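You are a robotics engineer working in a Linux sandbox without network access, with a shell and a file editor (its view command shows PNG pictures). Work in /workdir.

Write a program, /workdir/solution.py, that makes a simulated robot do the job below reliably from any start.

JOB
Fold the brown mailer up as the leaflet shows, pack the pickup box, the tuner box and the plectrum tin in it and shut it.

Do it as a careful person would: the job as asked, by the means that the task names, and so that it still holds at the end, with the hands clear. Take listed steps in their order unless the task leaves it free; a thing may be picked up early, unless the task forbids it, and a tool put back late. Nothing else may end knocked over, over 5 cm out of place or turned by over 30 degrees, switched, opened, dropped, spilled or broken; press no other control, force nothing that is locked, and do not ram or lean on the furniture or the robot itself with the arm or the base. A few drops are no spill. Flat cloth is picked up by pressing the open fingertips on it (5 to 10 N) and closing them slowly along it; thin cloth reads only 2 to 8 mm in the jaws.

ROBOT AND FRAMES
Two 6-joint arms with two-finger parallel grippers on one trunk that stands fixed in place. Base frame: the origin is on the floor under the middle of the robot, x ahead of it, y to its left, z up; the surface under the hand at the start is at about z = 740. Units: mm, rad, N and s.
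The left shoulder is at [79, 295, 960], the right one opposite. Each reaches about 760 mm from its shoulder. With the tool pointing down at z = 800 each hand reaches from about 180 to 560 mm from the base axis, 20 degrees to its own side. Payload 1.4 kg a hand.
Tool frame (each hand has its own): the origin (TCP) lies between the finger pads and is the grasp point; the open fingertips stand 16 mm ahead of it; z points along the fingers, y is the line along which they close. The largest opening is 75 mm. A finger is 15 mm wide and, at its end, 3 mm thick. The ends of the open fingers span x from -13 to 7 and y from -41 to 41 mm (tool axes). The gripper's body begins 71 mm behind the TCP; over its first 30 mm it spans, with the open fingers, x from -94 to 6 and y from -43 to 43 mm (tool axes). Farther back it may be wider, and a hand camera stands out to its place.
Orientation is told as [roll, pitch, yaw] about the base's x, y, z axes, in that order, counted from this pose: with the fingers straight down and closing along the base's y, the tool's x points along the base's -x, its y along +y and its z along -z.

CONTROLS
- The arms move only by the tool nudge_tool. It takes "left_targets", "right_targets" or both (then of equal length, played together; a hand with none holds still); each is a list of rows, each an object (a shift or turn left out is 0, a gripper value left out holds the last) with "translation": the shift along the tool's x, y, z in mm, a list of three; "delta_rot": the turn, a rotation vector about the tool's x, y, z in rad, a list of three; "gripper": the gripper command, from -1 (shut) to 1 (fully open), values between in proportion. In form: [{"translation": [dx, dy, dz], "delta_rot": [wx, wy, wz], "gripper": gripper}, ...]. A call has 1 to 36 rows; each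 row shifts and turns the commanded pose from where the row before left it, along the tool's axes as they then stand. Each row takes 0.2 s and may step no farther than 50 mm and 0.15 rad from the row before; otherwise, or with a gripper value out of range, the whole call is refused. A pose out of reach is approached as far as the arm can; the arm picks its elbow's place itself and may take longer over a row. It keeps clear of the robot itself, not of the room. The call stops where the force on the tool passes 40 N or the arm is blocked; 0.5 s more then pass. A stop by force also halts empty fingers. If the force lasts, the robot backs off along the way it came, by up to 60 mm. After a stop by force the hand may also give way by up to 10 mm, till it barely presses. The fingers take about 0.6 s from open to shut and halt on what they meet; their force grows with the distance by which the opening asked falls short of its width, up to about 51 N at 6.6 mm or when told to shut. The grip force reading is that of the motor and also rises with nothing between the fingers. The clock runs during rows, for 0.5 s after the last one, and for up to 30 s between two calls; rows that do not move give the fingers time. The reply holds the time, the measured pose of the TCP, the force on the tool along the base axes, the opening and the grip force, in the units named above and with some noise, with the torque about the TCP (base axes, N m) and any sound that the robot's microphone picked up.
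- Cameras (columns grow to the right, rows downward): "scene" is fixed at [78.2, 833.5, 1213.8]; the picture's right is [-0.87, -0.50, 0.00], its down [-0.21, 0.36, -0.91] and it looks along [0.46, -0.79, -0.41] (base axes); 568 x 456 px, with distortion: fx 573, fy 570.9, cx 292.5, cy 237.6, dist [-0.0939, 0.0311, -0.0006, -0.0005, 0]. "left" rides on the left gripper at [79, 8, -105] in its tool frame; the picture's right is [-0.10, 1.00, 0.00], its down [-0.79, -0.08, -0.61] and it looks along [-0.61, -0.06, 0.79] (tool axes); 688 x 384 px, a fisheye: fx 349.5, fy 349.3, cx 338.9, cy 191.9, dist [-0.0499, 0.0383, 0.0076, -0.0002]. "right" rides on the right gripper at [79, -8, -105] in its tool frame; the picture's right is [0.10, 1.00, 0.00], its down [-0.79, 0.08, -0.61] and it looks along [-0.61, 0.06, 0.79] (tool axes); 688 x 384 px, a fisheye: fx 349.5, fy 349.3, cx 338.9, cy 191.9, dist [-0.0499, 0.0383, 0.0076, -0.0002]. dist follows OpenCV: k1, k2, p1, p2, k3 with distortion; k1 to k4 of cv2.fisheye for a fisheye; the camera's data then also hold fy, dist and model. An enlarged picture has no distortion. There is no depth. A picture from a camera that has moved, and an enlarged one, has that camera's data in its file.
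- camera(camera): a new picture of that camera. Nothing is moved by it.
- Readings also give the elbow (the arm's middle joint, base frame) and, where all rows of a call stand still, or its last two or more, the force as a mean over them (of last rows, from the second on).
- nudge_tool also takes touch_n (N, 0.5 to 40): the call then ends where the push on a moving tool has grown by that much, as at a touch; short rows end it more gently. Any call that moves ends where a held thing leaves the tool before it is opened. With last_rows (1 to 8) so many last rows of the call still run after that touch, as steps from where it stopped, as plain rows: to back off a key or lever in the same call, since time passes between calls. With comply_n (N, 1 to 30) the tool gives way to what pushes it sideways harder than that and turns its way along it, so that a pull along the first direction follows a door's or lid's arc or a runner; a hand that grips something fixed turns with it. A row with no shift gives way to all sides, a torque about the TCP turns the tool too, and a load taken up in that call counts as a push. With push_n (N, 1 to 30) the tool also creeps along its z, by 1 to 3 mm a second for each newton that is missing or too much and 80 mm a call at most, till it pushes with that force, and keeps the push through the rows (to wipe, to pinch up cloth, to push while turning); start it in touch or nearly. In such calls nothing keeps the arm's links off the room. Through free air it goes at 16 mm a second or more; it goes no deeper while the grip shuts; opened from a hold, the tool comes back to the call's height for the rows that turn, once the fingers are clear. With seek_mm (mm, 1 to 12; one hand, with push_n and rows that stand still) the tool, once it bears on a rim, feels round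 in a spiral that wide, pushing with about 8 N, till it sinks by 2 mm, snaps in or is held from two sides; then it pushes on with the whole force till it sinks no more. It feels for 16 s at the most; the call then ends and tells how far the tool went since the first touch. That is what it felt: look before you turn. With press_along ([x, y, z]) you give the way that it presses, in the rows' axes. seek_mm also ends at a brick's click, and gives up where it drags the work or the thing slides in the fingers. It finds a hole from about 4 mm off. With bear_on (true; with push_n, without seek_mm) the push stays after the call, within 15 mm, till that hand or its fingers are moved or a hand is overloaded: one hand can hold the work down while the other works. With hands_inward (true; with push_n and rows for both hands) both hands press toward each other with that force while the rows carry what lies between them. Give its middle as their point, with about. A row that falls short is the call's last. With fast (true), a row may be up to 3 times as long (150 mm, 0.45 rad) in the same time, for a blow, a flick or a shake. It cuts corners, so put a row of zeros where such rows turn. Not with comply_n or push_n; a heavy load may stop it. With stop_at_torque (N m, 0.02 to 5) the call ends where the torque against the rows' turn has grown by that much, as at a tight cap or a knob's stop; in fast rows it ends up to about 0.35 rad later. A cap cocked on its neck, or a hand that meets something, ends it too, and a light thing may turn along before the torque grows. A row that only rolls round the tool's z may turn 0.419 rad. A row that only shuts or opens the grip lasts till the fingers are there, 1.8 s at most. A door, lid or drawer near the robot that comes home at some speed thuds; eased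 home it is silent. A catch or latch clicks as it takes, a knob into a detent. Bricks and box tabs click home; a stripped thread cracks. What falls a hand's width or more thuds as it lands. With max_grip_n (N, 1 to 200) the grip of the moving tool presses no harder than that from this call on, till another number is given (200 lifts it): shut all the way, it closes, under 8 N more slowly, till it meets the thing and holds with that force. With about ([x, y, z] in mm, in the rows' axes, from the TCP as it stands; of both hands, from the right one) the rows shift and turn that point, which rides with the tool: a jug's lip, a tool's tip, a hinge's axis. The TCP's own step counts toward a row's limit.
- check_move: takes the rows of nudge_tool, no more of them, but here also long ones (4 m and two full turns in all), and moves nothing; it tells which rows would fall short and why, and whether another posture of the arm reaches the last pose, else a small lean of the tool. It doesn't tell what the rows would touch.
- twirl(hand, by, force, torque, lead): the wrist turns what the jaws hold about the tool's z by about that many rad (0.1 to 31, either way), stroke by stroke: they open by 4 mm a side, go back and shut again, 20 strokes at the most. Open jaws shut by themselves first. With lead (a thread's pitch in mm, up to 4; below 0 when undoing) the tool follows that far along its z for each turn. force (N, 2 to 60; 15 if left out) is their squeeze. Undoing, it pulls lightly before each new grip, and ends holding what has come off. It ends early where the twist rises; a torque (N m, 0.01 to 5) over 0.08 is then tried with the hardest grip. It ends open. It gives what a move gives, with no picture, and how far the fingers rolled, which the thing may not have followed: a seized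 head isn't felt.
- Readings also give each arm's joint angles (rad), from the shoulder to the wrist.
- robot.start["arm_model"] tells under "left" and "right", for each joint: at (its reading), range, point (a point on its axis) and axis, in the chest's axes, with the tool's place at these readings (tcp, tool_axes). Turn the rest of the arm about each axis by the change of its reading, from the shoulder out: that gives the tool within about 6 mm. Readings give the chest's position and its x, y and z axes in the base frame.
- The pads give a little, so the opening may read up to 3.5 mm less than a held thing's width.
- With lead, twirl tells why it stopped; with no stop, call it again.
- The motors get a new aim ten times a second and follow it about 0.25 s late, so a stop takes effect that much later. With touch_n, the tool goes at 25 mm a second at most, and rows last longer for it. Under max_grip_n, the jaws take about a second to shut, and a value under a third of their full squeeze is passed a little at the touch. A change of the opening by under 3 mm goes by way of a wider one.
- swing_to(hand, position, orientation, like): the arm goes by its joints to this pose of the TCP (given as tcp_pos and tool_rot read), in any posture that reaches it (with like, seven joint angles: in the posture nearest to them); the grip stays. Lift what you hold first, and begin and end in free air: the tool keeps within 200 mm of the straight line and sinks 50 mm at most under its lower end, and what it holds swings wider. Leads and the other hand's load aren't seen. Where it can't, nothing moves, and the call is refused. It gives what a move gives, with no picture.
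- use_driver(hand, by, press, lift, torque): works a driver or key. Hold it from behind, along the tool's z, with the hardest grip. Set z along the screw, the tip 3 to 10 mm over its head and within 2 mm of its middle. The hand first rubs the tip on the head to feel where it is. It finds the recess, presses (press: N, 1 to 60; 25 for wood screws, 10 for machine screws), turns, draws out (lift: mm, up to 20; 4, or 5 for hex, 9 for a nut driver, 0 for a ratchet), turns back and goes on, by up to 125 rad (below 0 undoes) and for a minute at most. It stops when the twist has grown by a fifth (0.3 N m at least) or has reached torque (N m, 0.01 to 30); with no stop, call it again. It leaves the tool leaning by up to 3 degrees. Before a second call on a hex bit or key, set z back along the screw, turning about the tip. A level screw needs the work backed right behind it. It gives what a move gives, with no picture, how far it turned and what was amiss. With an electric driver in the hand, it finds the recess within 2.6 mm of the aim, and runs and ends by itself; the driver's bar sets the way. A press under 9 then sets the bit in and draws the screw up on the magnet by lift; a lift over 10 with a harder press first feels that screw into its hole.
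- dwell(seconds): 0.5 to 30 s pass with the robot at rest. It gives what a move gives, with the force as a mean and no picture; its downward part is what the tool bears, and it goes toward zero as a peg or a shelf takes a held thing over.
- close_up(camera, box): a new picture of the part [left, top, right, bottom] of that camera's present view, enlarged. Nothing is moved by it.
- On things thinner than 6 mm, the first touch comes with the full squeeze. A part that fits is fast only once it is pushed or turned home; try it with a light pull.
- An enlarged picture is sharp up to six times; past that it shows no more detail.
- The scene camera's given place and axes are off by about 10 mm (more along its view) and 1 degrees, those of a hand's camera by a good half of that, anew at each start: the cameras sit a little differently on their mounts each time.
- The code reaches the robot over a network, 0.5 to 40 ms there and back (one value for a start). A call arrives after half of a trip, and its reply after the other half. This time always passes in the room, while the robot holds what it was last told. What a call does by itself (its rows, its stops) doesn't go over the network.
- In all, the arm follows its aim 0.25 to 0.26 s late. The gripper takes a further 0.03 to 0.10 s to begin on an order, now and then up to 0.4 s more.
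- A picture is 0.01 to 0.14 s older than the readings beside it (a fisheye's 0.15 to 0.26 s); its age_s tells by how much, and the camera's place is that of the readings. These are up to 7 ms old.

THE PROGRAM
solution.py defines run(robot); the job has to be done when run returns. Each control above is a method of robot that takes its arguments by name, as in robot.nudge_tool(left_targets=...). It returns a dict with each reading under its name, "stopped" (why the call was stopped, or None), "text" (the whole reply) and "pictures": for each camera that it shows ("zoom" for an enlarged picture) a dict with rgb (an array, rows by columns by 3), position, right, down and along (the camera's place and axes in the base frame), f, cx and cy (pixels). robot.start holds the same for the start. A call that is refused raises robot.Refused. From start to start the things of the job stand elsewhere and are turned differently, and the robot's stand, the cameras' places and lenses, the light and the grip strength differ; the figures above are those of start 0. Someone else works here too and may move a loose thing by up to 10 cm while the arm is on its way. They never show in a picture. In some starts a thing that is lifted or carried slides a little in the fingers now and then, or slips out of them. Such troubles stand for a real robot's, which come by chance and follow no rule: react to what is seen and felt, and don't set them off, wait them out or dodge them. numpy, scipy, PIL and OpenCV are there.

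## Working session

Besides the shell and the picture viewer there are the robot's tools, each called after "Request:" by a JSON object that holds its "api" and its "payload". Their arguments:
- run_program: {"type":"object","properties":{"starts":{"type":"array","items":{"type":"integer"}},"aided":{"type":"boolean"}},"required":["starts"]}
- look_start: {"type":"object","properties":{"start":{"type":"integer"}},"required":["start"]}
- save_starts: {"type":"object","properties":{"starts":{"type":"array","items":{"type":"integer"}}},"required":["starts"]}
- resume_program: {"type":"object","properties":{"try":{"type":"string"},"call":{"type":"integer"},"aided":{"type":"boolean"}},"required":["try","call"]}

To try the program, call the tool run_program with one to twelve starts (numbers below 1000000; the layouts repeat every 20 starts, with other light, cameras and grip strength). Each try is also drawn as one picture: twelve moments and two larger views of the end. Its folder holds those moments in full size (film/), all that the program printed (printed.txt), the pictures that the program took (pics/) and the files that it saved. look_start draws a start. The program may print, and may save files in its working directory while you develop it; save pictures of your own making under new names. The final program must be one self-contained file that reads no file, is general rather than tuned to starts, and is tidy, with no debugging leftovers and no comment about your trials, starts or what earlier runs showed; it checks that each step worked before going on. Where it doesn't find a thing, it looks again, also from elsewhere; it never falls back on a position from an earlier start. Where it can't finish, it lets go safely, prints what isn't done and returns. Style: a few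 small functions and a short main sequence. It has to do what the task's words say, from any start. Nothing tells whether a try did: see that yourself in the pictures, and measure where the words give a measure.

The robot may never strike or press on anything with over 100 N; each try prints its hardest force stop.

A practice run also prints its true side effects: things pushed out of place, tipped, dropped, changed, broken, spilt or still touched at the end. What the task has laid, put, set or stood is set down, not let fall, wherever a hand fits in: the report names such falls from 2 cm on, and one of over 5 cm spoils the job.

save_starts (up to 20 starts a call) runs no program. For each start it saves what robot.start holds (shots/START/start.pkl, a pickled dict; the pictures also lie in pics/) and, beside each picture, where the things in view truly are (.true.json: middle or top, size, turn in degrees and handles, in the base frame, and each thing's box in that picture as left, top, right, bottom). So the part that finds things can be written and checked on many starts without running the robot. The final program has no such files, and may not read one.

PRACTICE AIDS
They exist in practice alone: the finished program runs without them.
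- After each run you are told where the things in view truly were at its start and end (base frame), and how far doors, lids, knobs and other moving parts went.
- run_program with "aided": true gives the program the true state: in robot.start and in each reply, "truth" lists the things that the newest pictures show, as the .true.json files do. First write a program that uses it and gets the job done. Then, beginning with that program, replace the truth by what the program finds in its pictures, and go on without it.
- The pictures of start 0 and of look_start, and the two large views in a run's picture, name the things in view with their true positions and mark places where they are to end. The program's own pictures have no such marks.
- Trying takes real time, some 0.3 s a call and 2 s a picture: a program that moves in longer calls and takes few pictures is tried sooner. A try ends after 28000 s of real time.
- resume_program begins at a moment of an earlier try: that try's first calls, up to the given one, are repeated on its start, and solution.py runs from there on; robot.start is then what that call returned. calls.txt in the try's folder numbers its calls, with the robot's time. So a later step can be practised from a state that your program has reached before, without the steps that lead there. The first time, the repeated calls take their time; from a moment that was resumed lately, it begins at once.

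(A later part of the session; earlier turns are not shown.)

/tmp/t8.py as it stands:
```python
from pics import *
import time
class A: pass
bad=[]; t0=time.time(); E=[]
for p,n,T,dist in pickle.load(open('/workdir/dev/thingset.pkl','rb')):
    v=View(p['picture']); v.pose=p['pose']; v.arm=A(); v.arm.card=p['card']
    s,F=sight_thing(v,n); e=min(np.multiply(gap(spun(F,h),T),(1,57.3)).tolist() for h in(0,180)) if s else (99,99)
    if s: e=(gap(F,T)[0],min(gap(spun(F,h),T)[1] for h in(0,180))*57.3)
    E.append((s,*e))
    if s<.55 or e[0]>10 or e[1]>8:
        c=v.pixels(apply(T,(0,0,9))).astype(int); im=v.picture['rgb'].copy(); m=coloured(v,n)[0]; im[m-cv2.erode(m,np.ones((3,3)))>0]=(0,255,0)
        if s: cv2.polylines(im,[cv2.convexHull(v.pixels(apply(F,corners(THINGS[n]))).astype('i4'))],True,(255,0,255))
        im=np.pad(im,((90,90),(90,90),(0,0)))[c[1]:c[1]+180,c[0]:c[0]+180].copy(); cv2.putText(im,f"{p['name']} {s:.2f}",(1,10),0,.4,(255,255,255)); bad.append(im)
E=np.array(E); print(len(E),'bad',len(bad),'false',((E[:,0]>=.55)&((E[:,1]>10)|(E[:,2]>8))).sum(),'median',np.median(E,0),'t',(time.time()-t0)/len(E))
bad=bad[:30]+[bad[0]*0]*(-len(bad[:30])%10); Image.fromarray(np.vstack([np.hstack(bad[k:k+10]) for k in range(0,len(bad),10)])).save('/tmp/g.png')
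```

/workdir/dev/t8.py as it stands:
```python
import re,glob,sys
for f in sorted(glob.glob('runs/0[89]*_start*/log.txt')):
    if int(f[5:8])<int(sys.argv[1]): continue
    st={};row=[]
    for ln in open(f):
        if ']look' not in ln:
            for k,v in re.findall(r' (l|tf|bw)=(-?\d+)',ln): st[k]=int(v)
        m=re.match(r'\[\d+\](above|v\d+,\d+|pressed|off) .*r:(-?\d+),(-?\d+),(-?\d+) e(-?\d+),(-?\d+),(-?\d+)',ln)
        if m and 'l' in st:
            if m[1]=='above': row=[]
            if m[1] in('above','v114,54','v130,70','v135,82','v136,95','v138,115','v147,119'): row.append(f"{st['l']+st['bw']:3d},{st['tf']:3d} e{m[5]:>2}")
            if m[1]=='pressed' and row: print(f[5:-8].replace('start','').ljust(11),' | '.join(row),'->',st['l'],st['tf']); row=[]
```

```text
truly, at the end (base frame, mm): brown mailer middle [414.0, 69.0, 741.0], turned -94.0 degrees; brown mailer right wall top middle [409.0, -16.0, 810.0], turned to 86.6 degrees (shut 90.0, open 0.0); brown mailer left wall top middle [420.0, 154.0, 809.0], turned to 93.1 degrees (shut 90.0, open 0.0); brown mailer right front ear middle [379.0, -14.0, 775.0], turned to 89.4 degrees (shut 90.0, open 0.0); brown mailer left front ear middle [390.0, 156.0, 775.0], turned to 89.5 degrees (shut 90.0, open 0.0); brown mailer right outer wall middle [408.0, -19.0, 776.0], turned to 89.6 degrees (shut 90.0, open 0.0); brown mailer right inner wall middle [409.0, -12.0, 777.0], turned to 92.8 degrees (shut 90.0, open 0.0); brown mailer left outer wall middle [420.0, 158.0, 776.0], turned to 89.6 degrees (shut 90.0, open 0.0); brown mailer left inner wall middle [420.0, 150.0, 776.0], turned to 86.3 degrees (shut 90.0, open 0.0); brown mailer left lid wing middle [421.0, 140.0, 783.0], turned to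 102.8 degrees (shut 90.0, open 0.0); brown mailer lid middle [415.0, 69.0, 807.0], turned to 91.5 degrees (shut 90.0, open 0.0); brown mailer front wall middle [362.0, 73.0, 775.0], turned to 87.6 degrees (shut 90.0, open 0.0); brown mailer tuck flap middle [366.0, 72.0, 774.0], turned to 88.0 degrees (shut 90.0, open 0.0); red plug middle [433.0, -325.0, 747.0], turned -90.0 degrees; red patch lead middle [334.0, -355.0, 743.0]; red plug middle [433.0, -385.0, 747.0], turned -90.0 degrees
truly, parts that move: brown mailer front wall turns from 90 (shut) to 0 (open) degrees: 0 at the start, 0 to 136.8 on the way, 87.6 at the end; brown mailer left front ear turns from 90 (shut) to 0 (open) degrees: -0 at the start, -4.1 to 153.8 on the way, 89.5 at the end; brown mailer left outer wall turns from 90 (shut) to 0 (open) degrees: -0 at the start, -0 to 90.4 on the way, 89.6 at the end; brown mailer right front ear turns from 90 (shut) to 0 (open) degrees: -0 at the start, -4.1 to 156.6 on the way, 89.4 at the end; brown mailer left wall top turns from 90 (shut) to 0 (open) degrees: -0 at the start, -0 to 94.3 on the way, 93.1 at the end; brown mailer left inner wall turns from 90 (shut) to 0 (open) degrees: -0 at the start, -0 to 135.8 on the way, 86.3 at the end; brown mailer right inner wall turns from 90 (shut) to 0 (open) degrees: -0 at the start, -0.1 to 134.5 on the way, 92.8 at the end; brown mailer right outer wall turns from 90 (shut) to 0 (open) degrees: -0 at the start, -0 to 90.4 on the way, 89.6 at the end
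Trouble with shutting the lid: INJECT C

start 290016: the program ran to its end; ended at 911 s after 414 calls; force stops 1, the hardest at 40 N; side effects: none; picture: runs/096_start290016/film.png
truly, at the start (base frame, mm): brown mailer middle [309.0, 84.0, 741.0], turned -96.0 degrees; pickup box middle [484.0, 276.0, 749.0], turned -115.0 degrees; brown mailer inside top [313.0, 83.0, 743.0], turned -96.0 degrees; tuner box middle [464.0, -130.0, 748.0], turned 97.0 degrees; plectrum tin middle [571.0, -206.0, 748.0], turned 114.0 degrees; yellow plug middle [323.0, -505.0, 745.0], turned -90.0 degrees; yellow plug middle [323.0, -445.0, 745.0], turned -90.0 degrees; brown mailer left outer wall middle [322.0, 205.0, 741.0], turned to -0.0 degrees (shut 90.0, open 0.0); brown mailer left back ear middle [404.0, 181.0, 741.0], turned to 0.0 degrees (shut 90.0, open 0.0); white plug middle [323.0, -566.0, 745.0], turned -90.0 degrees; brown mailer left wall top middle [326.0, 243.0, 741.0], turned to -0.0 degrees (shut 90.0, open 0.0); brown mailer back wall middle [394.0, 74.0, 741.0], turned to -0.0 degrees (shut 90.0, open 0.0); red plug middle [333.0, -385.0, 747.0], turned -90.0 degrees; yellow power lead middle [234.0, -475.0, 743.0]; brown mailer left inner wall middle [330.0, 279.0, 741.0], turned to -0.0 degrees (shut 90.0, open 0.0); brown mailer left front ear middle [237.0, 200.0, 741.0], turned to -0.0 degrees (shut 90.0, open 0.0)
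truly, at the end (base frame, mm): brown mailer middle [374.0, 71.0, 741.0], turned -90.0 degrees; pickup box middle [497.0, 307.0, 749.0], turned 180.0 degrees; brown mailer inside top [378.0, 71.0, 743.0], turned -90.0 degrees; tuner box middle [473.0, -203.0, 748.0], turned -1.0 degrees; brown mailer right wall top middle [375.0, -60.0, 798.0], turned to 33.7 degrees (shut 90.0, open 0.0); brown mailer right inner wall middle [375.0, -28.0, 810.0], turned to 79.3 degrees (shut 90.0, open 0.0); brown mailer left front ear middle [339.0, 159.0, 777.0], turned to 80.5 degrees (shut 90.0, open 0.0); brown mailer right front ear middle [341.0, -14.0, 777.0], turned to 89.5 degrees (shut 90.0, open 0.0); brown mailer right lid wing middle [446.0, -30.0, 857.0], turned to 12.4 degrees (shut 90.0, open 0.0); brown mailer right outer wall middle [375.0, -38.0, 768.0], turned to 51.6 degrees (shut 90.0, open 0.0); brown mailer left lid wing middle [450.0, 174.0, 856.0], turned to 0.3 degrees (shut 90.0, open 0.0); brown mailer left inner wall middle [373.0, 267.0, 742.0], turned to 0.3 degrees (shut 90.0, open 0.0); brown mailer left wall top middle [373.0, 231.0, 742.0], turned to 0.4 degrees (shut 90.0, open 0.0); brown mailer left outer wall middle [373.0, 194.0, 742.0], turned to 0.3 degrees (shut 90.0, open 0.0); brown mailer right back ear middle [411.0, -16.0, 778.0], turned to 82.9 degrees (shut 90.0, open 0.0); brown mailer left back ear middle [409.0, 157.0, 778.0], turned to 87.7 degrees (shut 90.0, open 0.0)
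truly, parts that move: brown mailer left outer wall turns from 90 (shut) to 0 (open) degrees: -0 at the start, -0 to 3.1 on the way, 0.3 at the end; brown mailer left back ear turns from 90 (shut) to 0 (open) degrees: 0 at the start, -24.3 to 147.5 on the way, 87.7 at the end; brown mailer left wall top turns from 90 (shut) to 0 (open) degrees: -0 at the start, -0 to 0.6 on the way, 0.4 at the end; brown mailer back wall turns from 90 (shut) to 0 (open) degrees: -0 at the start, -0 to 145.3 on the way, 78 at the end; brown mailer left inner wall turns from 90 (shut) to 0 (open) degrees: -0 at the start, -0.1 to 0.3 on the way, 0.3 at the end; brown mailer left front ear turns from 90 (shut) to 0 (open) degrees: -0 at the start, -4 to 159.7 on the way, 80.5 at the end; brown mailer right inner wall turns from 90 (shut) to 0 (open) degrees: -0 at the start, -0.1 to 135.9 on the way, 79.3 at the end; brown mailer right back ear turns from 90 (shut) to 0 (open) degrees: 0 at the start, -24.3 to 139 on the way, 82.9 at the end
Trouble with the right side: INJECT side

start 300000: the program ran to its end; ended at 974 s after 454 calls; force stops 2, the hardest at 42 N; side effects: none; picture: runs/096_start300000/film.png
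truly, at the start (base frame, mm): brown mailer middle [378.0, 131.0, 741.0], turned -112.0 degrees; pickup box middle [510.0, 378.0, 749.0], turned -94.0 degrees; brown mailer inside top [382.0, 129.0, 743.0], turned -112.0 degrees; tuner box middle [480.0, -163.0, 748.0], turned -37.0 degrees; plectrum tin middle [357.0, -183.0, 748.0], turned -171.0 degrees; brown mailer right inner wall middle [304.0, -51.0, 741.0], turned to -0.0 degrees (shut 90.0, open 0.0); brown mailer right wall top middle [318.0, -17.0, 741.0], turned to -0.0 degrees (shut 90.0, open 0.0); brown mailer right outer wall middle [332.0, 17.0, 741.0], turned to 0.0 degrees (shut 90.0, open 0.0); brown mailer right front ear middle [260.0, 63.0, 741.0], turned to -0.0 degrees (shut 90.0, open 0.0); brown mailer front wall middle [299.0, 163.0, 741.0], turned to 0.0 degrees (shut 90.0, open 0.0); brown mailer right back ear middle [415.0, -1.0, 741.0], turned to 0.0 degrees (shut 90.0, open 0.0); brown mailer left front ear middle [341.0, 262.0, 741.0], turned to -0.0 degrees (shut 90.0, open 0.0); brown mailer left outer wall middle [425.0, 244.0, 741.0], turned to -0.0 degrees (shut 90.0, open 0.0); brown mailer right lid wing middle [496.0, -28.0, 741.0], turned to 0.0 degrees (shut 90.0, open 0.0); brown mailer back wall middle [457.0, 98.0, 741.0], turned to -0.0 degrees (shut 90.0, open 0.0); brown mailer left wall top middle [439.0, 279.0, 741.0], turned to -0.0 degrees (shut 90.0, open 0.0)
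truly, at the end (base frame, mm): brown mailer middle [383.0, 88.0, 741.0], turned -87.0 degrees; pickup box middle [567.0, 361.0, 749.0], turned 180.0 degrees; brown mailer inside top [387.0, 88.0, 743.0], turned -87.0 degrees; tuner box middle [480.0, -163.0, 748.0], turned -37.0 degrees; plectrum tin middle [579.0, -176.0, 748.0], turned 179.0 degrees; brown mailer right wall top middle [390.0, -43.0, 798.0], turned to 33.2 degrees (shut 90.0, open 0.0); brown mailer right inner wall middle [388.0, -11.0, 810.0], turned to 80.1 degrees (shut 90.0, open 0.0); brown mailer left front ear middle [345.0, 176.0, 777.0], turned to 77.5 degrees (shut 90.0, open 0.0); brown mailer right front ear middle [354.0, 1.0, 777.0], turned to 89.9 degrees (shut 90.0, open 0.0); brown mailer left lid wing middle [453.0, 194.0, 857.0], turned to 0.1 degrees (shut 90.0, open 0.0); brown mailer right lid wing middle [457.0, -10.0, 858.0], turned to 14.1 degrees (shut 90.0, open 0.0); brown mailer right outer wall middle [389.0, -22.0, 768.0], turned to 51.7 degrees (shut 90.0, open 0.0); brown mailer left inner wall middle [373.0, 284.0, 743.0], turned to 0.3 degrees (shut 90.0, open 0.0); brown mailer left wall top middle [375.0, 247.0, 742.0], turned to 0.4 degrees (shut 90.0, open 0.0); brown mailer left outer wall middle [377.0, 210.0, 742.0], turned to 0.5 degrees (shut 90.0, open 0.0); brown mailer left back ear middle [414.0, 175.0, 778.0], turned to 89.4 degrees (shut 90.0, open 0.0)
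truly, parts that move: brown mailer right inner wall turns from 90 (shut) to 0 (open) degrees: -0 at the start, -0 to 137.7 on the way, 80.1 at the end; brown mailer right wall top turns from 90 (shut) to 0 (open) degrees: -0 at the start, -1.7 to 60.3 on the way, 33.2 at the end; brown mailer right outer wall turns from 90 (shut) to 0 (open) degrees: 0 at the start, -0.1 to 90.4 on the way, 51.7 at the end; brown mailer right front ear turns from 90 (shut) to 0 (open) degrees: -0 at the start, -5 to 154.3 on the way, 89.9 at the end; brown mailer front wall turns from 90 (shut) to 0 (open) degrees: 0 at the start, 0 to 137.3 on the way, 82.1 at the end; brown mailer right back ear turns from 90 (shut) to 0 (open) degrees: 0 at the start, -26.3 to 139.9 on the way, 83.5 at the end; brown mailer left front ear turns from 90 (shut) to 0 (open) degrees: -0 at the start, -5 to 158.8 on the way, 77.5 at the end; brown mailer left outer wall turns from 90 (shut) to 0 (open) degrees: -0 at the start, -0 to 3.4 on the way, 0.5 at the end
Trouble with the front wall: stopped in row 7 (left hand): the force on the tool passed its limit at 40 N (the readings are from after the stop); the commanded pose is now the measured one
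Trouble with the right side: INJECT side

start 210008: the program ran to its end; ended at 1116 s after 508 calls; force stops 0; side effects: none; picture: runs/096_start210008/film.png
truly, at the start (base frame, mm): brown mailer middle [371.0, 98.0, 741.0], turned -89.0 degrees; pickup box middle [505.0, 267.0, 749.0], turned -151.0 degrees; brown mailer inside top [375.0, 98.0, 743.0], turned -89.0 degrees; tuner box middle [508.0, -139.0, 748.0], turned -100.0 degrees; plectrum tin middle [597.0, -168.0, 748.0], turned 74.0 degrees; yellow plug middle [373.0, -505.0, 745.0], turned -90.0 degrees; yellow plug middle [373.0, -445.0, 745.0], turned -90.0 degrees; white plug middle [373.0, -566.0, 745.0], turned -90.0 degrees; yellow power lead middle [284.0, -475.0, 743.0]; red plug middle [383.0, -385.0, 747.0], turned -90.0 degrees; brown mailer front wall middle [286.0, 96.0, 741.0], turned to 0.0 degrees (shut 90.0, open 0.0); red patch lead middle [284.0, -355.0, 743.0]; brown mailer left front ear middle [285.0, 204.0, 741.0], turned to -0.0 degrees (shut 90.0, open 0.0); red plug middle [383.0, -325.0, 747.0], turned -90.0 degrees; brown mailer left outer wall middle [369.0, 220.0, 741.0], turned to -0.0 degrees (shut 90.0, open 0.0); brown mailer right front ear middle [289.0, -12.0, 741.0], turned to -0.0 degrees (shut 90.0, open 0.0)
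truly, at the end (base frame, mm): brown mailer middle [394.0, 46.0, 741.0], turned -94.0 degrees; brown mailer right wall top middle [388.0, -39.0, 810.0], turned to 89.0 degrees (shut 90.0, open 0.0); brown mailer left wall top middle [399.0, 131.0, 809.0], turned to 92.9 degrees (shut 90.0, open 0.0); brown mailer right outer wall middle [388.0, -42.0, 776.0], turned to 89.6 degrees (shut 90.0, open 0.0); brown mailer right inner wall middle [389.0, -35.0, 776.0], turned to 90.4 degrees (shut 90.0, open 0.0); brown mailer left outer wall middle [399.0, 134.0, 776.0], turned to 89.6 degrees (shut 90.0, open 0.0); brown mailer right lid wing middle [391.0, -25.0, 783.0], turned to 103.1 degrees (shut 90.0, open 0.0); brown mailer left inner wall middle [399.0, 127.0, 776.0], turned to 86.5 degrees (shut 90.0, open 0.0); brown mailer left lid wing middle [400.0, 117.0, 783.0], turned to 103.2 degrees (shut 90.0, open 0.0); brown mailer lid middle [394.0, 46.0, 807.0], turned to 91.5 degrees (shut 90.0, open 0.0); brown mailer front wall middle [342.0, 49.0, 775.0], turned to 88.7 degrees (shut 90.0, open 0.0); brown mailer tuck flap middle [345.0, 49.0, 774.0], turned to 88.1 degrees (shut 90.0, open 0.0); brown mailer back wall middle [444.0, 43.0, 776.0], turned to 91.1 degrees (shut 90.0, open 0.0); red plug middle [383.0, -325.0, 747.0], turned -90.0 degrees; red patch lead middle [284.0, -355.0, 743.0]; red plug middle [383.0, -385.0, 747.0], turned -90.0 degrees
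truly, parts that move: brown mailer front wall turns from 90 (shut) to 0 (open) degrees: 0 at the start, 0 to 136.5 on the way, 88.7 at the end; brown mailer left front ear turns from 90 (shut) to 0 (open) degrees: -0 at the start, -3.6 to 149.9 on the way, 89.4 at the end; brown mailer left outer wall turns from 90 (shut) to 0 (open) degrees: -0 at the start, -0 to 90.5 on the way, 89.6 at the end; brown mailer right front ear turns from 90 (shut) to 0 (open) degrees: -0 at the start, -3.6 to 149.8 on the way, 89.4 at the end; brown mailer left inner wall turns from 90 (shut) to 0 (open) degrees: -0 at the start, -0.1 to 134.7 on the way, 86.5 at the end; brown mailer left wall top turns from 90 (shut) to 0 (open) degrees: -0 at the start, -0.2 to 94.3 on the way, 92.9 at the end; brown mailer left back ear turns from 90 (shut) to 0 (open) degrees: 0 at the start, -27.9 to 154.5 on the way, 89.5 at the end; brown mailer right outer wall turns from 90 (shut) to 0 (open) degrees: -0 at the start, -0 to 90.4 on the way, 89.6 at the end

start 40007: the program ran to its end; ended at 1291 s after 643 calls; force stops 2, the hardest at 40 N; side effects: none; picture: runs/096_start40007/film.png
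truly, at the start (base frame, mm): brown mailer middle [371.0, -60.0, 741.0], turned -84.0 degrees; pickup box middle [613.0, 226.0, 749.0], turned -120.0 degrees; brown mailer inside top [374.0, -60.0, 743.0], turned -84.0 degrees; tuner box middle [579.0, -242.0, 748.0], turned -23.0 degrees; plectrum tin middle [673.0, -204.0, 748.0], turned -109.0 degrees; brown mailer right outer wall middle [382.0, -182.0, 741.0], turned to -0.0 degrees (shut 90.0, open 0.0); brown mailer left inner wall middle [352.0, 135.0, 741.0], turned to -0.0 degrees (shut 90.0, open 0.0); brown mailer left wall top middle [355.0, 99.0, 741.0], turned to -0.0 degrees (shut 90.0, open 0.0); brown mailer right wall top middle [386.0, -219.0, 741.0], turned to -0.0 degrees (shut 90.0, open 0.0); brown mailer right front ear middle [297.0, -175.0, 741.0], turned to -0.0 degrees (shut 90.0, open 0.0); brown mailer left outer wall middle [359.0, 62.0, 741.0], turned to -0.0 degrees (shut 90.0, open 0.0); brown mailer right inner wall middle [389.0, -255.0, 741.0], turned to -0.0 degrees (shut 90.0, open 0.0); brown mailer left front ear middle [276.0, 39.0, 741.0], turned to -0.0 degrees (shut 90.0, open 0.0); brown mailer right back ear middle [465.0, -159.0, 741.0], turned to 0.0 degrees (shut 90.0, open 0.0); brown mailer front wall middle [286.0, -68.0, 741.0], turned to 0.0 degrees (shut 90.0, open 0.0); brown mailer left back ear middle [444.0, 55.0, 741.0], turned to 0.0 degrees (shut 90.0, open 0.0)
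truly, at the end (base frame, mm): brown mailer middle [396.0, -9.0, 741.0], turned -87.0 degrees; pickup box middle [408.0, -6.0, 752.0], turned 93.0 degrees; brown mailer inside top [400.0, -8.0, 743.0], turned -87.0 degrees; tuner box middle [409.0, -5.0, 769.0], turned 92.0 degrees; plectrum tin middle [406.0, -4.0, 786.0], turned 93.0 degrees; brown mailer left lid wing middle [390.0, 63.0, 825.0], turned to 102.9 degrees (shut 90.0, open 0.0); brown mailer left wall top middle [392.0, 76.0, 809.0], turned to 94.2 degrees (shut 90.0, open 0.0); brown mailer right lid wing middle [397.0, -80.0, 825.0], turned to 103.1 degrees (shut 90.0, open 0.0); brown mailer right wall top middle [400.0, -94.0, 810.0], turned to 87.4 degrees (shut 90.0, open 0.0); brown mailer left outer wall middle [392.0, 80.0, 776.0], turned to 89.6 degrees (shut 90.0, open 0.0); brown mailer tuck flap middle [343.0, -11.0, 873.0], turned to 49.7 degrees (shut 90.0, open 0.0); brown mailer left inner wall middle [392.0, 73.0, 776.0], turned to 85.2 degrees (shut 90.0, open 0.0); brown mailer right outer wall middle [400.0, -97.0, 776.0], turned to 89.6 degrees (shut 90.0, open 0.0); brown mailer right inner wall middle [400.0, -90.0, 777.0], turned to 92.0 degrees (shut 90.0, open 0.0); brown mailer lid middle [410.0, -8.0, 843.0], turned to 46.2 degrees (shut 90.0, open 0.0); brown mailer front wall middle [345.0, -11.0, 775.0], turned to 91.1 degrees (shut 90.0, open 0.0)
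truly, parts that move: brown mailer right outer wall turns from 90 (shut) to 0 (open) degrees: -0 at the start, -0 to 90.4 on the way, 89.6 at the end; brown mailer left inner wall turns from 90 (shut) to 0 (open) degrees: -0 at the start, -0.1 to 109.9 on the way, 85.2 at the end; brown mailer left wall top turns from 90 (shut) to 0 (open) degrees: -0 at the start, -0.1 to 94.6 on the way, 94.2 at the end; brown mailer right wall top turns from 90 (shut) to 0 (open) degrees: -0 at the start, -1.7 to 91.4 on the way, 87.4 at the end; brown mailer right front ear turns from 90 (shut) to 0 (open) degrees: -0 at the start, -0 to 156 on the way, 89.5 at the end; brown mailer left outer wall turns from 90 (shut) to 0 (open) degrees: -0 at the start, -0 to 90.5 on the way, 89.6 at the end; brown mailer right inner wall turns from 90 (shut) to 0 (open) degrees: -0 at the start, -0 to 136.4 on the way, 92 at the end; brown mailer left front ear turns from 90 (shut) to 0 (open) degrees: -0 at the start, -0 to 157.6 on the way, 90 at the end
Trouble with packing the plectrum tin: stopped in row 2 (right hand): the force on the tool passed its limit at 40 N (the readings are from after the stop); the commanded pose is now the measured one

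start 320012: the program ran to its end; ended at 1043 s after 488 calls; force stops 0; side effects: none; picture: runs/096_start320012/film.png
truly, at the start (base frame, mm): brown mailer middle [317.0, -33.0, 741.0], turned -92.0 degrees; pickup box middle [497.0, 174.0, 749.0], turned -105.0 degrees; brown mailer inside top [321.0, -33.0, 743.0], turned -92.0 degrees; tuner box middle [376.0, -358.0, 748.0], turned -161.0 degrees; plectrum tin middle [565.0, -305.0, 748.0], turned -151.0 degrees; brown mailer left front ear middle [237.0, 78.0, 741.0], turned to -0.0 degrees (shut 90.0, open 0.0); brown mailer left outer wall middle [321.0, 89.0, 741.0], turned to -0.0 degrees (shut 90.0, open 0.0); brown mailer front wall middle [231.0, -30.0, 741.0], turned to 0.0 degrees (shut 90.0, open 0.0); brown mailer left wall top middle [323.0, 127.0, 741.0], turned to -0.0 degrees (shut 90.0, open 0.0); brown mailer right inner wall middle [309.0, -229.0, 741.0], turned to -0.0 degrees (shut 90.0, open 0.0); brown mailer left inner wall middle [324.0, 163.0, 741.0], turned to -0.0 degrees (shut 90.0, open 0.0); brown mailer right wall top middle [310.0, -193.0, 741.0], turned to -0.0 degrees (shut 90.0, open 0.0); brown mailer left back ear middle [405.0, 71.0, 741.0], turned to 0.0 degrees (shut 90.0, open 0.0); brown mailer back wall middle [402.0, -37.0, 741.0], turned to -0.0 degrees (shut 90.0, open 0.0); brown mailer right outer wall middle [312.0, -156.0, 741.0], turned to -0.0 degrees (shut 90.0, open 0.0); brown mailer right front ear middle [228.0, -137.0, 741.0], turned to -0.0 degrees (shut 90.0, open 0.0)
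truly, at the end (base frame, mm): brown mailer middle [391.0, -11.0, 741.0], turned -90.0 degrees; brown mailer right wall top middle [391.0, -97.0, 810.0], turned to 87.6 degrees (shut 90.0, open 0.0); brown mailer left wall top middle [391.0, 74.0, 809.0], turned to 94.1 degrees (shut 90.0, open 0.0); brown mailer right outer wall middle [391.0, -100.0, 776.0], turned to 89.6 degrees (shut 90.0, open 0.0); brown mailer left outer wall middle [391.0, 77.0, 776.0], turned to 89.6 degrees (shut 90.0, open 0.0); brown mailer right inner wall middle [391.0, -93.0, 777.0], turned to 91.8 degrees (shut 90.0, open 0.0); brown mailer left inner wall middle [391.0, 70.0, 776.0], turned to 85.2 degrees (shut 90.0, open 0.0); brown mailer right lid wing middle [393.0, -83.0, 783.0], turned to 103.1 degrees (shut 90.0, open 0.0); brown mailer left lid wing middle [393.0, 60.0, 783.0], turned to 103.1 degrees (shut 90.0, open 0.0); brown mailer lid middle [392.0, -11.0, 807.0], turned to 91.5 degrees (shut 90.0, open 0.0); brown mailer front wall middle [339.0, -11.0, 775.0], turned to 88.8 degrees (shut 90.0, open 0.0); brown mailer tuck flap middle [342.0, -11.0, 774.0], turned to 88.1 degrees (shut 90.0, open 0.0); brown mailer back wall middle [442.0, -11.0, 776.0], turned to 91.1 degrees (shut 90.0, open 0.0); red plug middle [333.0, -425.0, 747.0], turned -90.0 degrees; teal t-shirt middle [321.0, 451.0, 784.0]; red patch lead middle [234.0, -455.0, 743.0]
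truly, parts that move: brown mailer left front ear turns from 90 (shut) to 0 (open) degrees: -0 at the start, -4.4 to 154.2 on the way, 89.4 at the end; brown mailer left outer wall turns from 90 (shut) to 0 (open) degrees: -0 at the start, -0 to 90.4 on the way, 89.6 at the end; brown mailer front wall turns from 90 (shut) to 0 (open) degrees: 0 at the start, 0 to 137 on the way, 88.8 at the end; brown mailer left wall top turns from 90 (shut) to 0 (open) degrees: -0 at the start, -0 to 98.2 on the way, 94.1 at the end; brown mailer right inner wall turns from 90 (shut) to 0 (open) degrees: -0 at the start, -0.1 to 133.1 on the way, 91.8 at the end; brown mailer left inner wall turns from 90 (shut) to 0 (open) degrees: -0 at the start, -0 to 108.5 on the way, 85.2 at the end; brown mailer right wall top turns from 90 (shut) to 0 (open) degrees: -0 at the start, -0.1 to 90.1 on the way, 87.6 at the end; brown mailer left back ear turns from 90 (shut) to 0 (open) degrees: 0 at the start, -23.7 to 144.7 on the way, 89.5 at the end

start 330014: the program ran to its end; ended at 1044 s after 479 calls; force stops 0; side effects: none; picture: runs/096_start330014/film.png
truly, at the start (base frame, mm): brown mailer middle [406.0, -94.0, 741.0], turned -76.0 degrees; pickup box middle [557.0, 149.0, 749.0], turned 29.0 degrees; brown mailer inside top [410.0, -93.0, 743.0], turned -76.0 degrees; tuner box middle [555.0, -321.0, 748.0], turned 82.0 degrees; plectrum tin middle [648.0, -288.0, 748.0], turned -26.0 degrees; brown mailer left front ear middle [298.0, -10.0, 741.0], turned to -0.0 degrees (shut 90.0, open 0.0); brown mailer left wall top middle [367.0, 61.0, 741.0], turned to -0.0 degrees (shut 90.0, open 0.0); brown mailer left inner wall middle [358.0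, 97.0, 741.0], turned to -0.0 degrees (shut 90.0, open 0.0); brown mailer left outer wall middle [376.0, 25.0, 741.0], turned to -0.0 degrees (shut 90.0, open 0.0); red patch lead middle [334.0, -455.0, 743.0]; yellow power lead middle [334.0, -575.0, 743.0]; brown mailer front wall middle [323.0, -114.0, 741.0], turned to 0.0 degrees (shut 90.0, open 0.0); brown mailer left back ear middle [461.0, 31.0, 741.0], turned to 0.0 degrees (shut 90.0, open 0.0); red plug middle [433.0, -485.0, 747.0], turned -90.0 degrees; yellow plug middle [423.0, -545.0, 745.0], turned -90.0 degrees; red plug middle [433.0, -425.0, 747.0], turned -90.0 degrees
truly, at the end (base frame, mm): brown mailer middle [382.0, -29.0, 741.0], turned -93.0 degrees; brown mailer right wall top middle [378.0, -114.0, 810.0], turned to 89.0 degrees (shut 90.0, open 0.0); brown mailer left wall top middle [387.0, 56.0, 809.0], turned to 93.4 degrees (shut 90.0, open 0.0); brown mailer right outer wall middle [378.0, -117.0, 776.0], turned to 89.6 degrees (shut 90.0, open 0.0); brown mailer right inner wall middle [378.0, -110.0, 776.0], turned to 90.4 degrees (shut 90.0, open 0.0); brown mailer left outer wall middle [387.0, 59.0, 776.0], turned to 89.6 degrees (shut 90.0, open 0.0); brown mailer right lid wing middle [381.0, -100.0, 783.0], turned to 103.2 degrees (shut 90.0, open 0.0); brown mailer left inner wall middle [386.0, 52.0, 776.0], turned to 86.0 degrees (shut 90.0, open 0.0); brown mailer left lid wing middle [388.0, 42.0, 783.0], turned to 103.2 degrees (shut 90.0, open 0.0); brown mailer lid middle [383.0, -29.0, 807.0], turned to 91.5 degrees (shut 90.0, open 0.0); brown mailer front wall middle [330.0, -26.0, 775.0], turned to 88.8 degrees (shut 90.0, open 0.0); brown mailer tuck flap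 middle [333.0, -27.0, 774.0], turned to 88.1 degrees (shut 90.0, open 0.0); brown mailer back wall middle [433.0, -32.0, 776.0], turned to 91.1 degrees (shut 90.0, open 0.0); red plug middle [433.0, -425.0, 747.0], turned -90.0 degrees; red patch lead middle [334.0, -455.0, 743.0]; teal t-shirt middle [421.0, 451.0, 784.0]
truly, parts that move: brown mailer left front ear turns from 90 (shut) to 0 (open) degrees: -0 at the start, -2 to 150.3 on the way, 89.4 at the end; brown mailer left wall top turns from 90 (shut) to 0 (open) degrees: -0 at the start, -0.1 to 94.3 on the way, 93.4 at the end; brown mailer left inner wall turns from 90 (shut) to 0 (open) degrees: -0 at the start, -0 to 110.1 on the way, 86 at the end; brown mailer left outer wall turns from 90 (shut) to 0 (open) degrees: -0 at the start, -0 to 90.4 on the way, 89.6 at the end; brown mailer front wall turns from 90 (shut) to 0 (open) degrees: 0 at the start, 0 to 135.5 on the way, 88.8 at the end; brown mailer left back ear turns from 90 (shut) to 0 (open) degrees: 0 at the start, -21.8 to 137.5 on the way, 89.5 at the end; brown mailer right front ear turns from 90 (shut) to 0 (open) degrees: -0 at the start, -2 to 154.3 on the way, 89.4 at the end; brown mailer right wall top turns from 90 (shut) to 0 (open) degrees: -0 at the start, -0 to 91.1 on the way, 89 at the end
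```

```bash
cd /workdir && ls runs | tail -30 && cat dev/br.sh && python3 dev/t8.py 96
```

```text
094_start310000
094_start421002
094_start532003
094_start800014
094_start865006
094_start976007
095_start110012
095_start120013
095_start130015
095_start140017
095_start150018
095_start160019
095_start170009
095_start180003
095_start190006
095_start200010
095_start210008
095_start220016
096_start210008
096_start230015
096_start240017
096_start250018
096_start260009
096_start270003
096_start280010
096_start290016
096_start300000
096_start320012
096_start330014
096_start40007
#!/bin/bash
# br.sh run : brief of all starts
cd /workdir; for d in $(ls -dv runs/$1_start*); do echo "${d#runs/}: $(grep -E '^==|TROUBLE|FAILED|DONE' $d/log.txt | sed -E 's/^== (the )?//; s/ 0 [0-9.]+$//; s/ ([1-3]) [0-9.]+$/ #\1/' | cut -c1-${W:-110} | paste -sd'|')"; done
096_210008  100, 47 e-1 | 112, 62 e 2 | 128, 78 e 2 | 135, 83 e-0 | 135, 94 e 1 | 139,115 e 3 | 148,115 e 0 -> 92 87
096_230015  100, 42 e 1 | 117, 58 e-2 | 135, 68 e-1 | 142, 76 e-2 | 145, 84 e-3 | 145,103 e-5 | 153,114 e-1 -> 95 84
096_240017  100, 48 e 2 | 114, 62 e-0 | 127, 79 e 1 | 132, 88 e 2 | 132, 99 e 4 | 136,115 e 3 | 146,115 e 1 -> 92 88
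096_250018   99, 48 e-3 | 109, 67 e 5 | 121, 89 e 9 | 121,102 e11 | 111,115 e19 | 117,115 e12 | 131,115 e12 -> 20 76
096_260009   93, 58 e 1 | 108, 75 e 1 | 123, 85 e 7 | 129, 92 e 8 | 131,102 e10 | 131,114 e 7 | 149,114 e 4 -> 94 86
096_270003  100, 41 e 2 | 116, 56 e-1 | 133, 69 e-2 | 139, 77 e-3 | 142, 88 e-2 | 147, 99 e-6 | 158, 94 e-10 -> 86 50
096_270003  100, 42 e 2 | 119, 57 e-3 | 136, 67 e-2 | 142, 74 e-3 | 146, 85 e-3 | 149, 99 e-6 | 161, 92 e-12 -> 86 48
096_270003  101, 40 e 2 | 118, 55 e-2 | 136, 65 e-2 | 142, 71 e-4 | 144, 84 e-3 | 148,100 e-5 | 158, 93 e-10 -> 87 47
096_280010   95, 55 e-1 | 109, 73 e 1 | 123, 88 e 4 | 126, 97 e 6 | 126,110 e10 | 129,114 e 4 | 145,114 e 0 -> 92 87
096_320012   99, 47 e 1 | 111, 65 e 2 | 127, 78 e 3 | 135, 83 e-1 | 135, 93 e-0 | 138,115 e 1 | 149,115 e-0 -> 92 87
096_330014  101, 45 e 0 | 113, 61 e 2 | 129, 76 e 3 | 137, 81 e 0 | 137, 92 e-2 | 139,115 e 1 | 149,115 e-1 -> 92 88
096_40007   103, 44 e 1 | 114, 60 e 1 | 132, 73 e 0 | 139, 77 e-2 | 142, 87 e-3 | 145,102 e-5 | 158, 95 e-11 -> 86 50
096_40007   101, 42 e 3 | 117, 59 e-3 | 135, 67 e-2 | 141, 74 e-3 | 144, 86 e-3 | 147,102 e-5 | 161, 93 e-9 -> 86 50
096_40007   100, 42 e 2 | 117, 56 e-3 | 135, 64 e-2 | 142, 73 e-3 | 142, 85 e-4 | 148,102 e-6 | 157, 96 e-12 -> 86 49
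096_40007   101, 42 e 2 | 118, 54 e-4 | 135, 65 e-1 | 141, 72 e-3 | 143, 84 e-3 | 145,104 e-3 | 154, 98 e-9 -> 86 50
```

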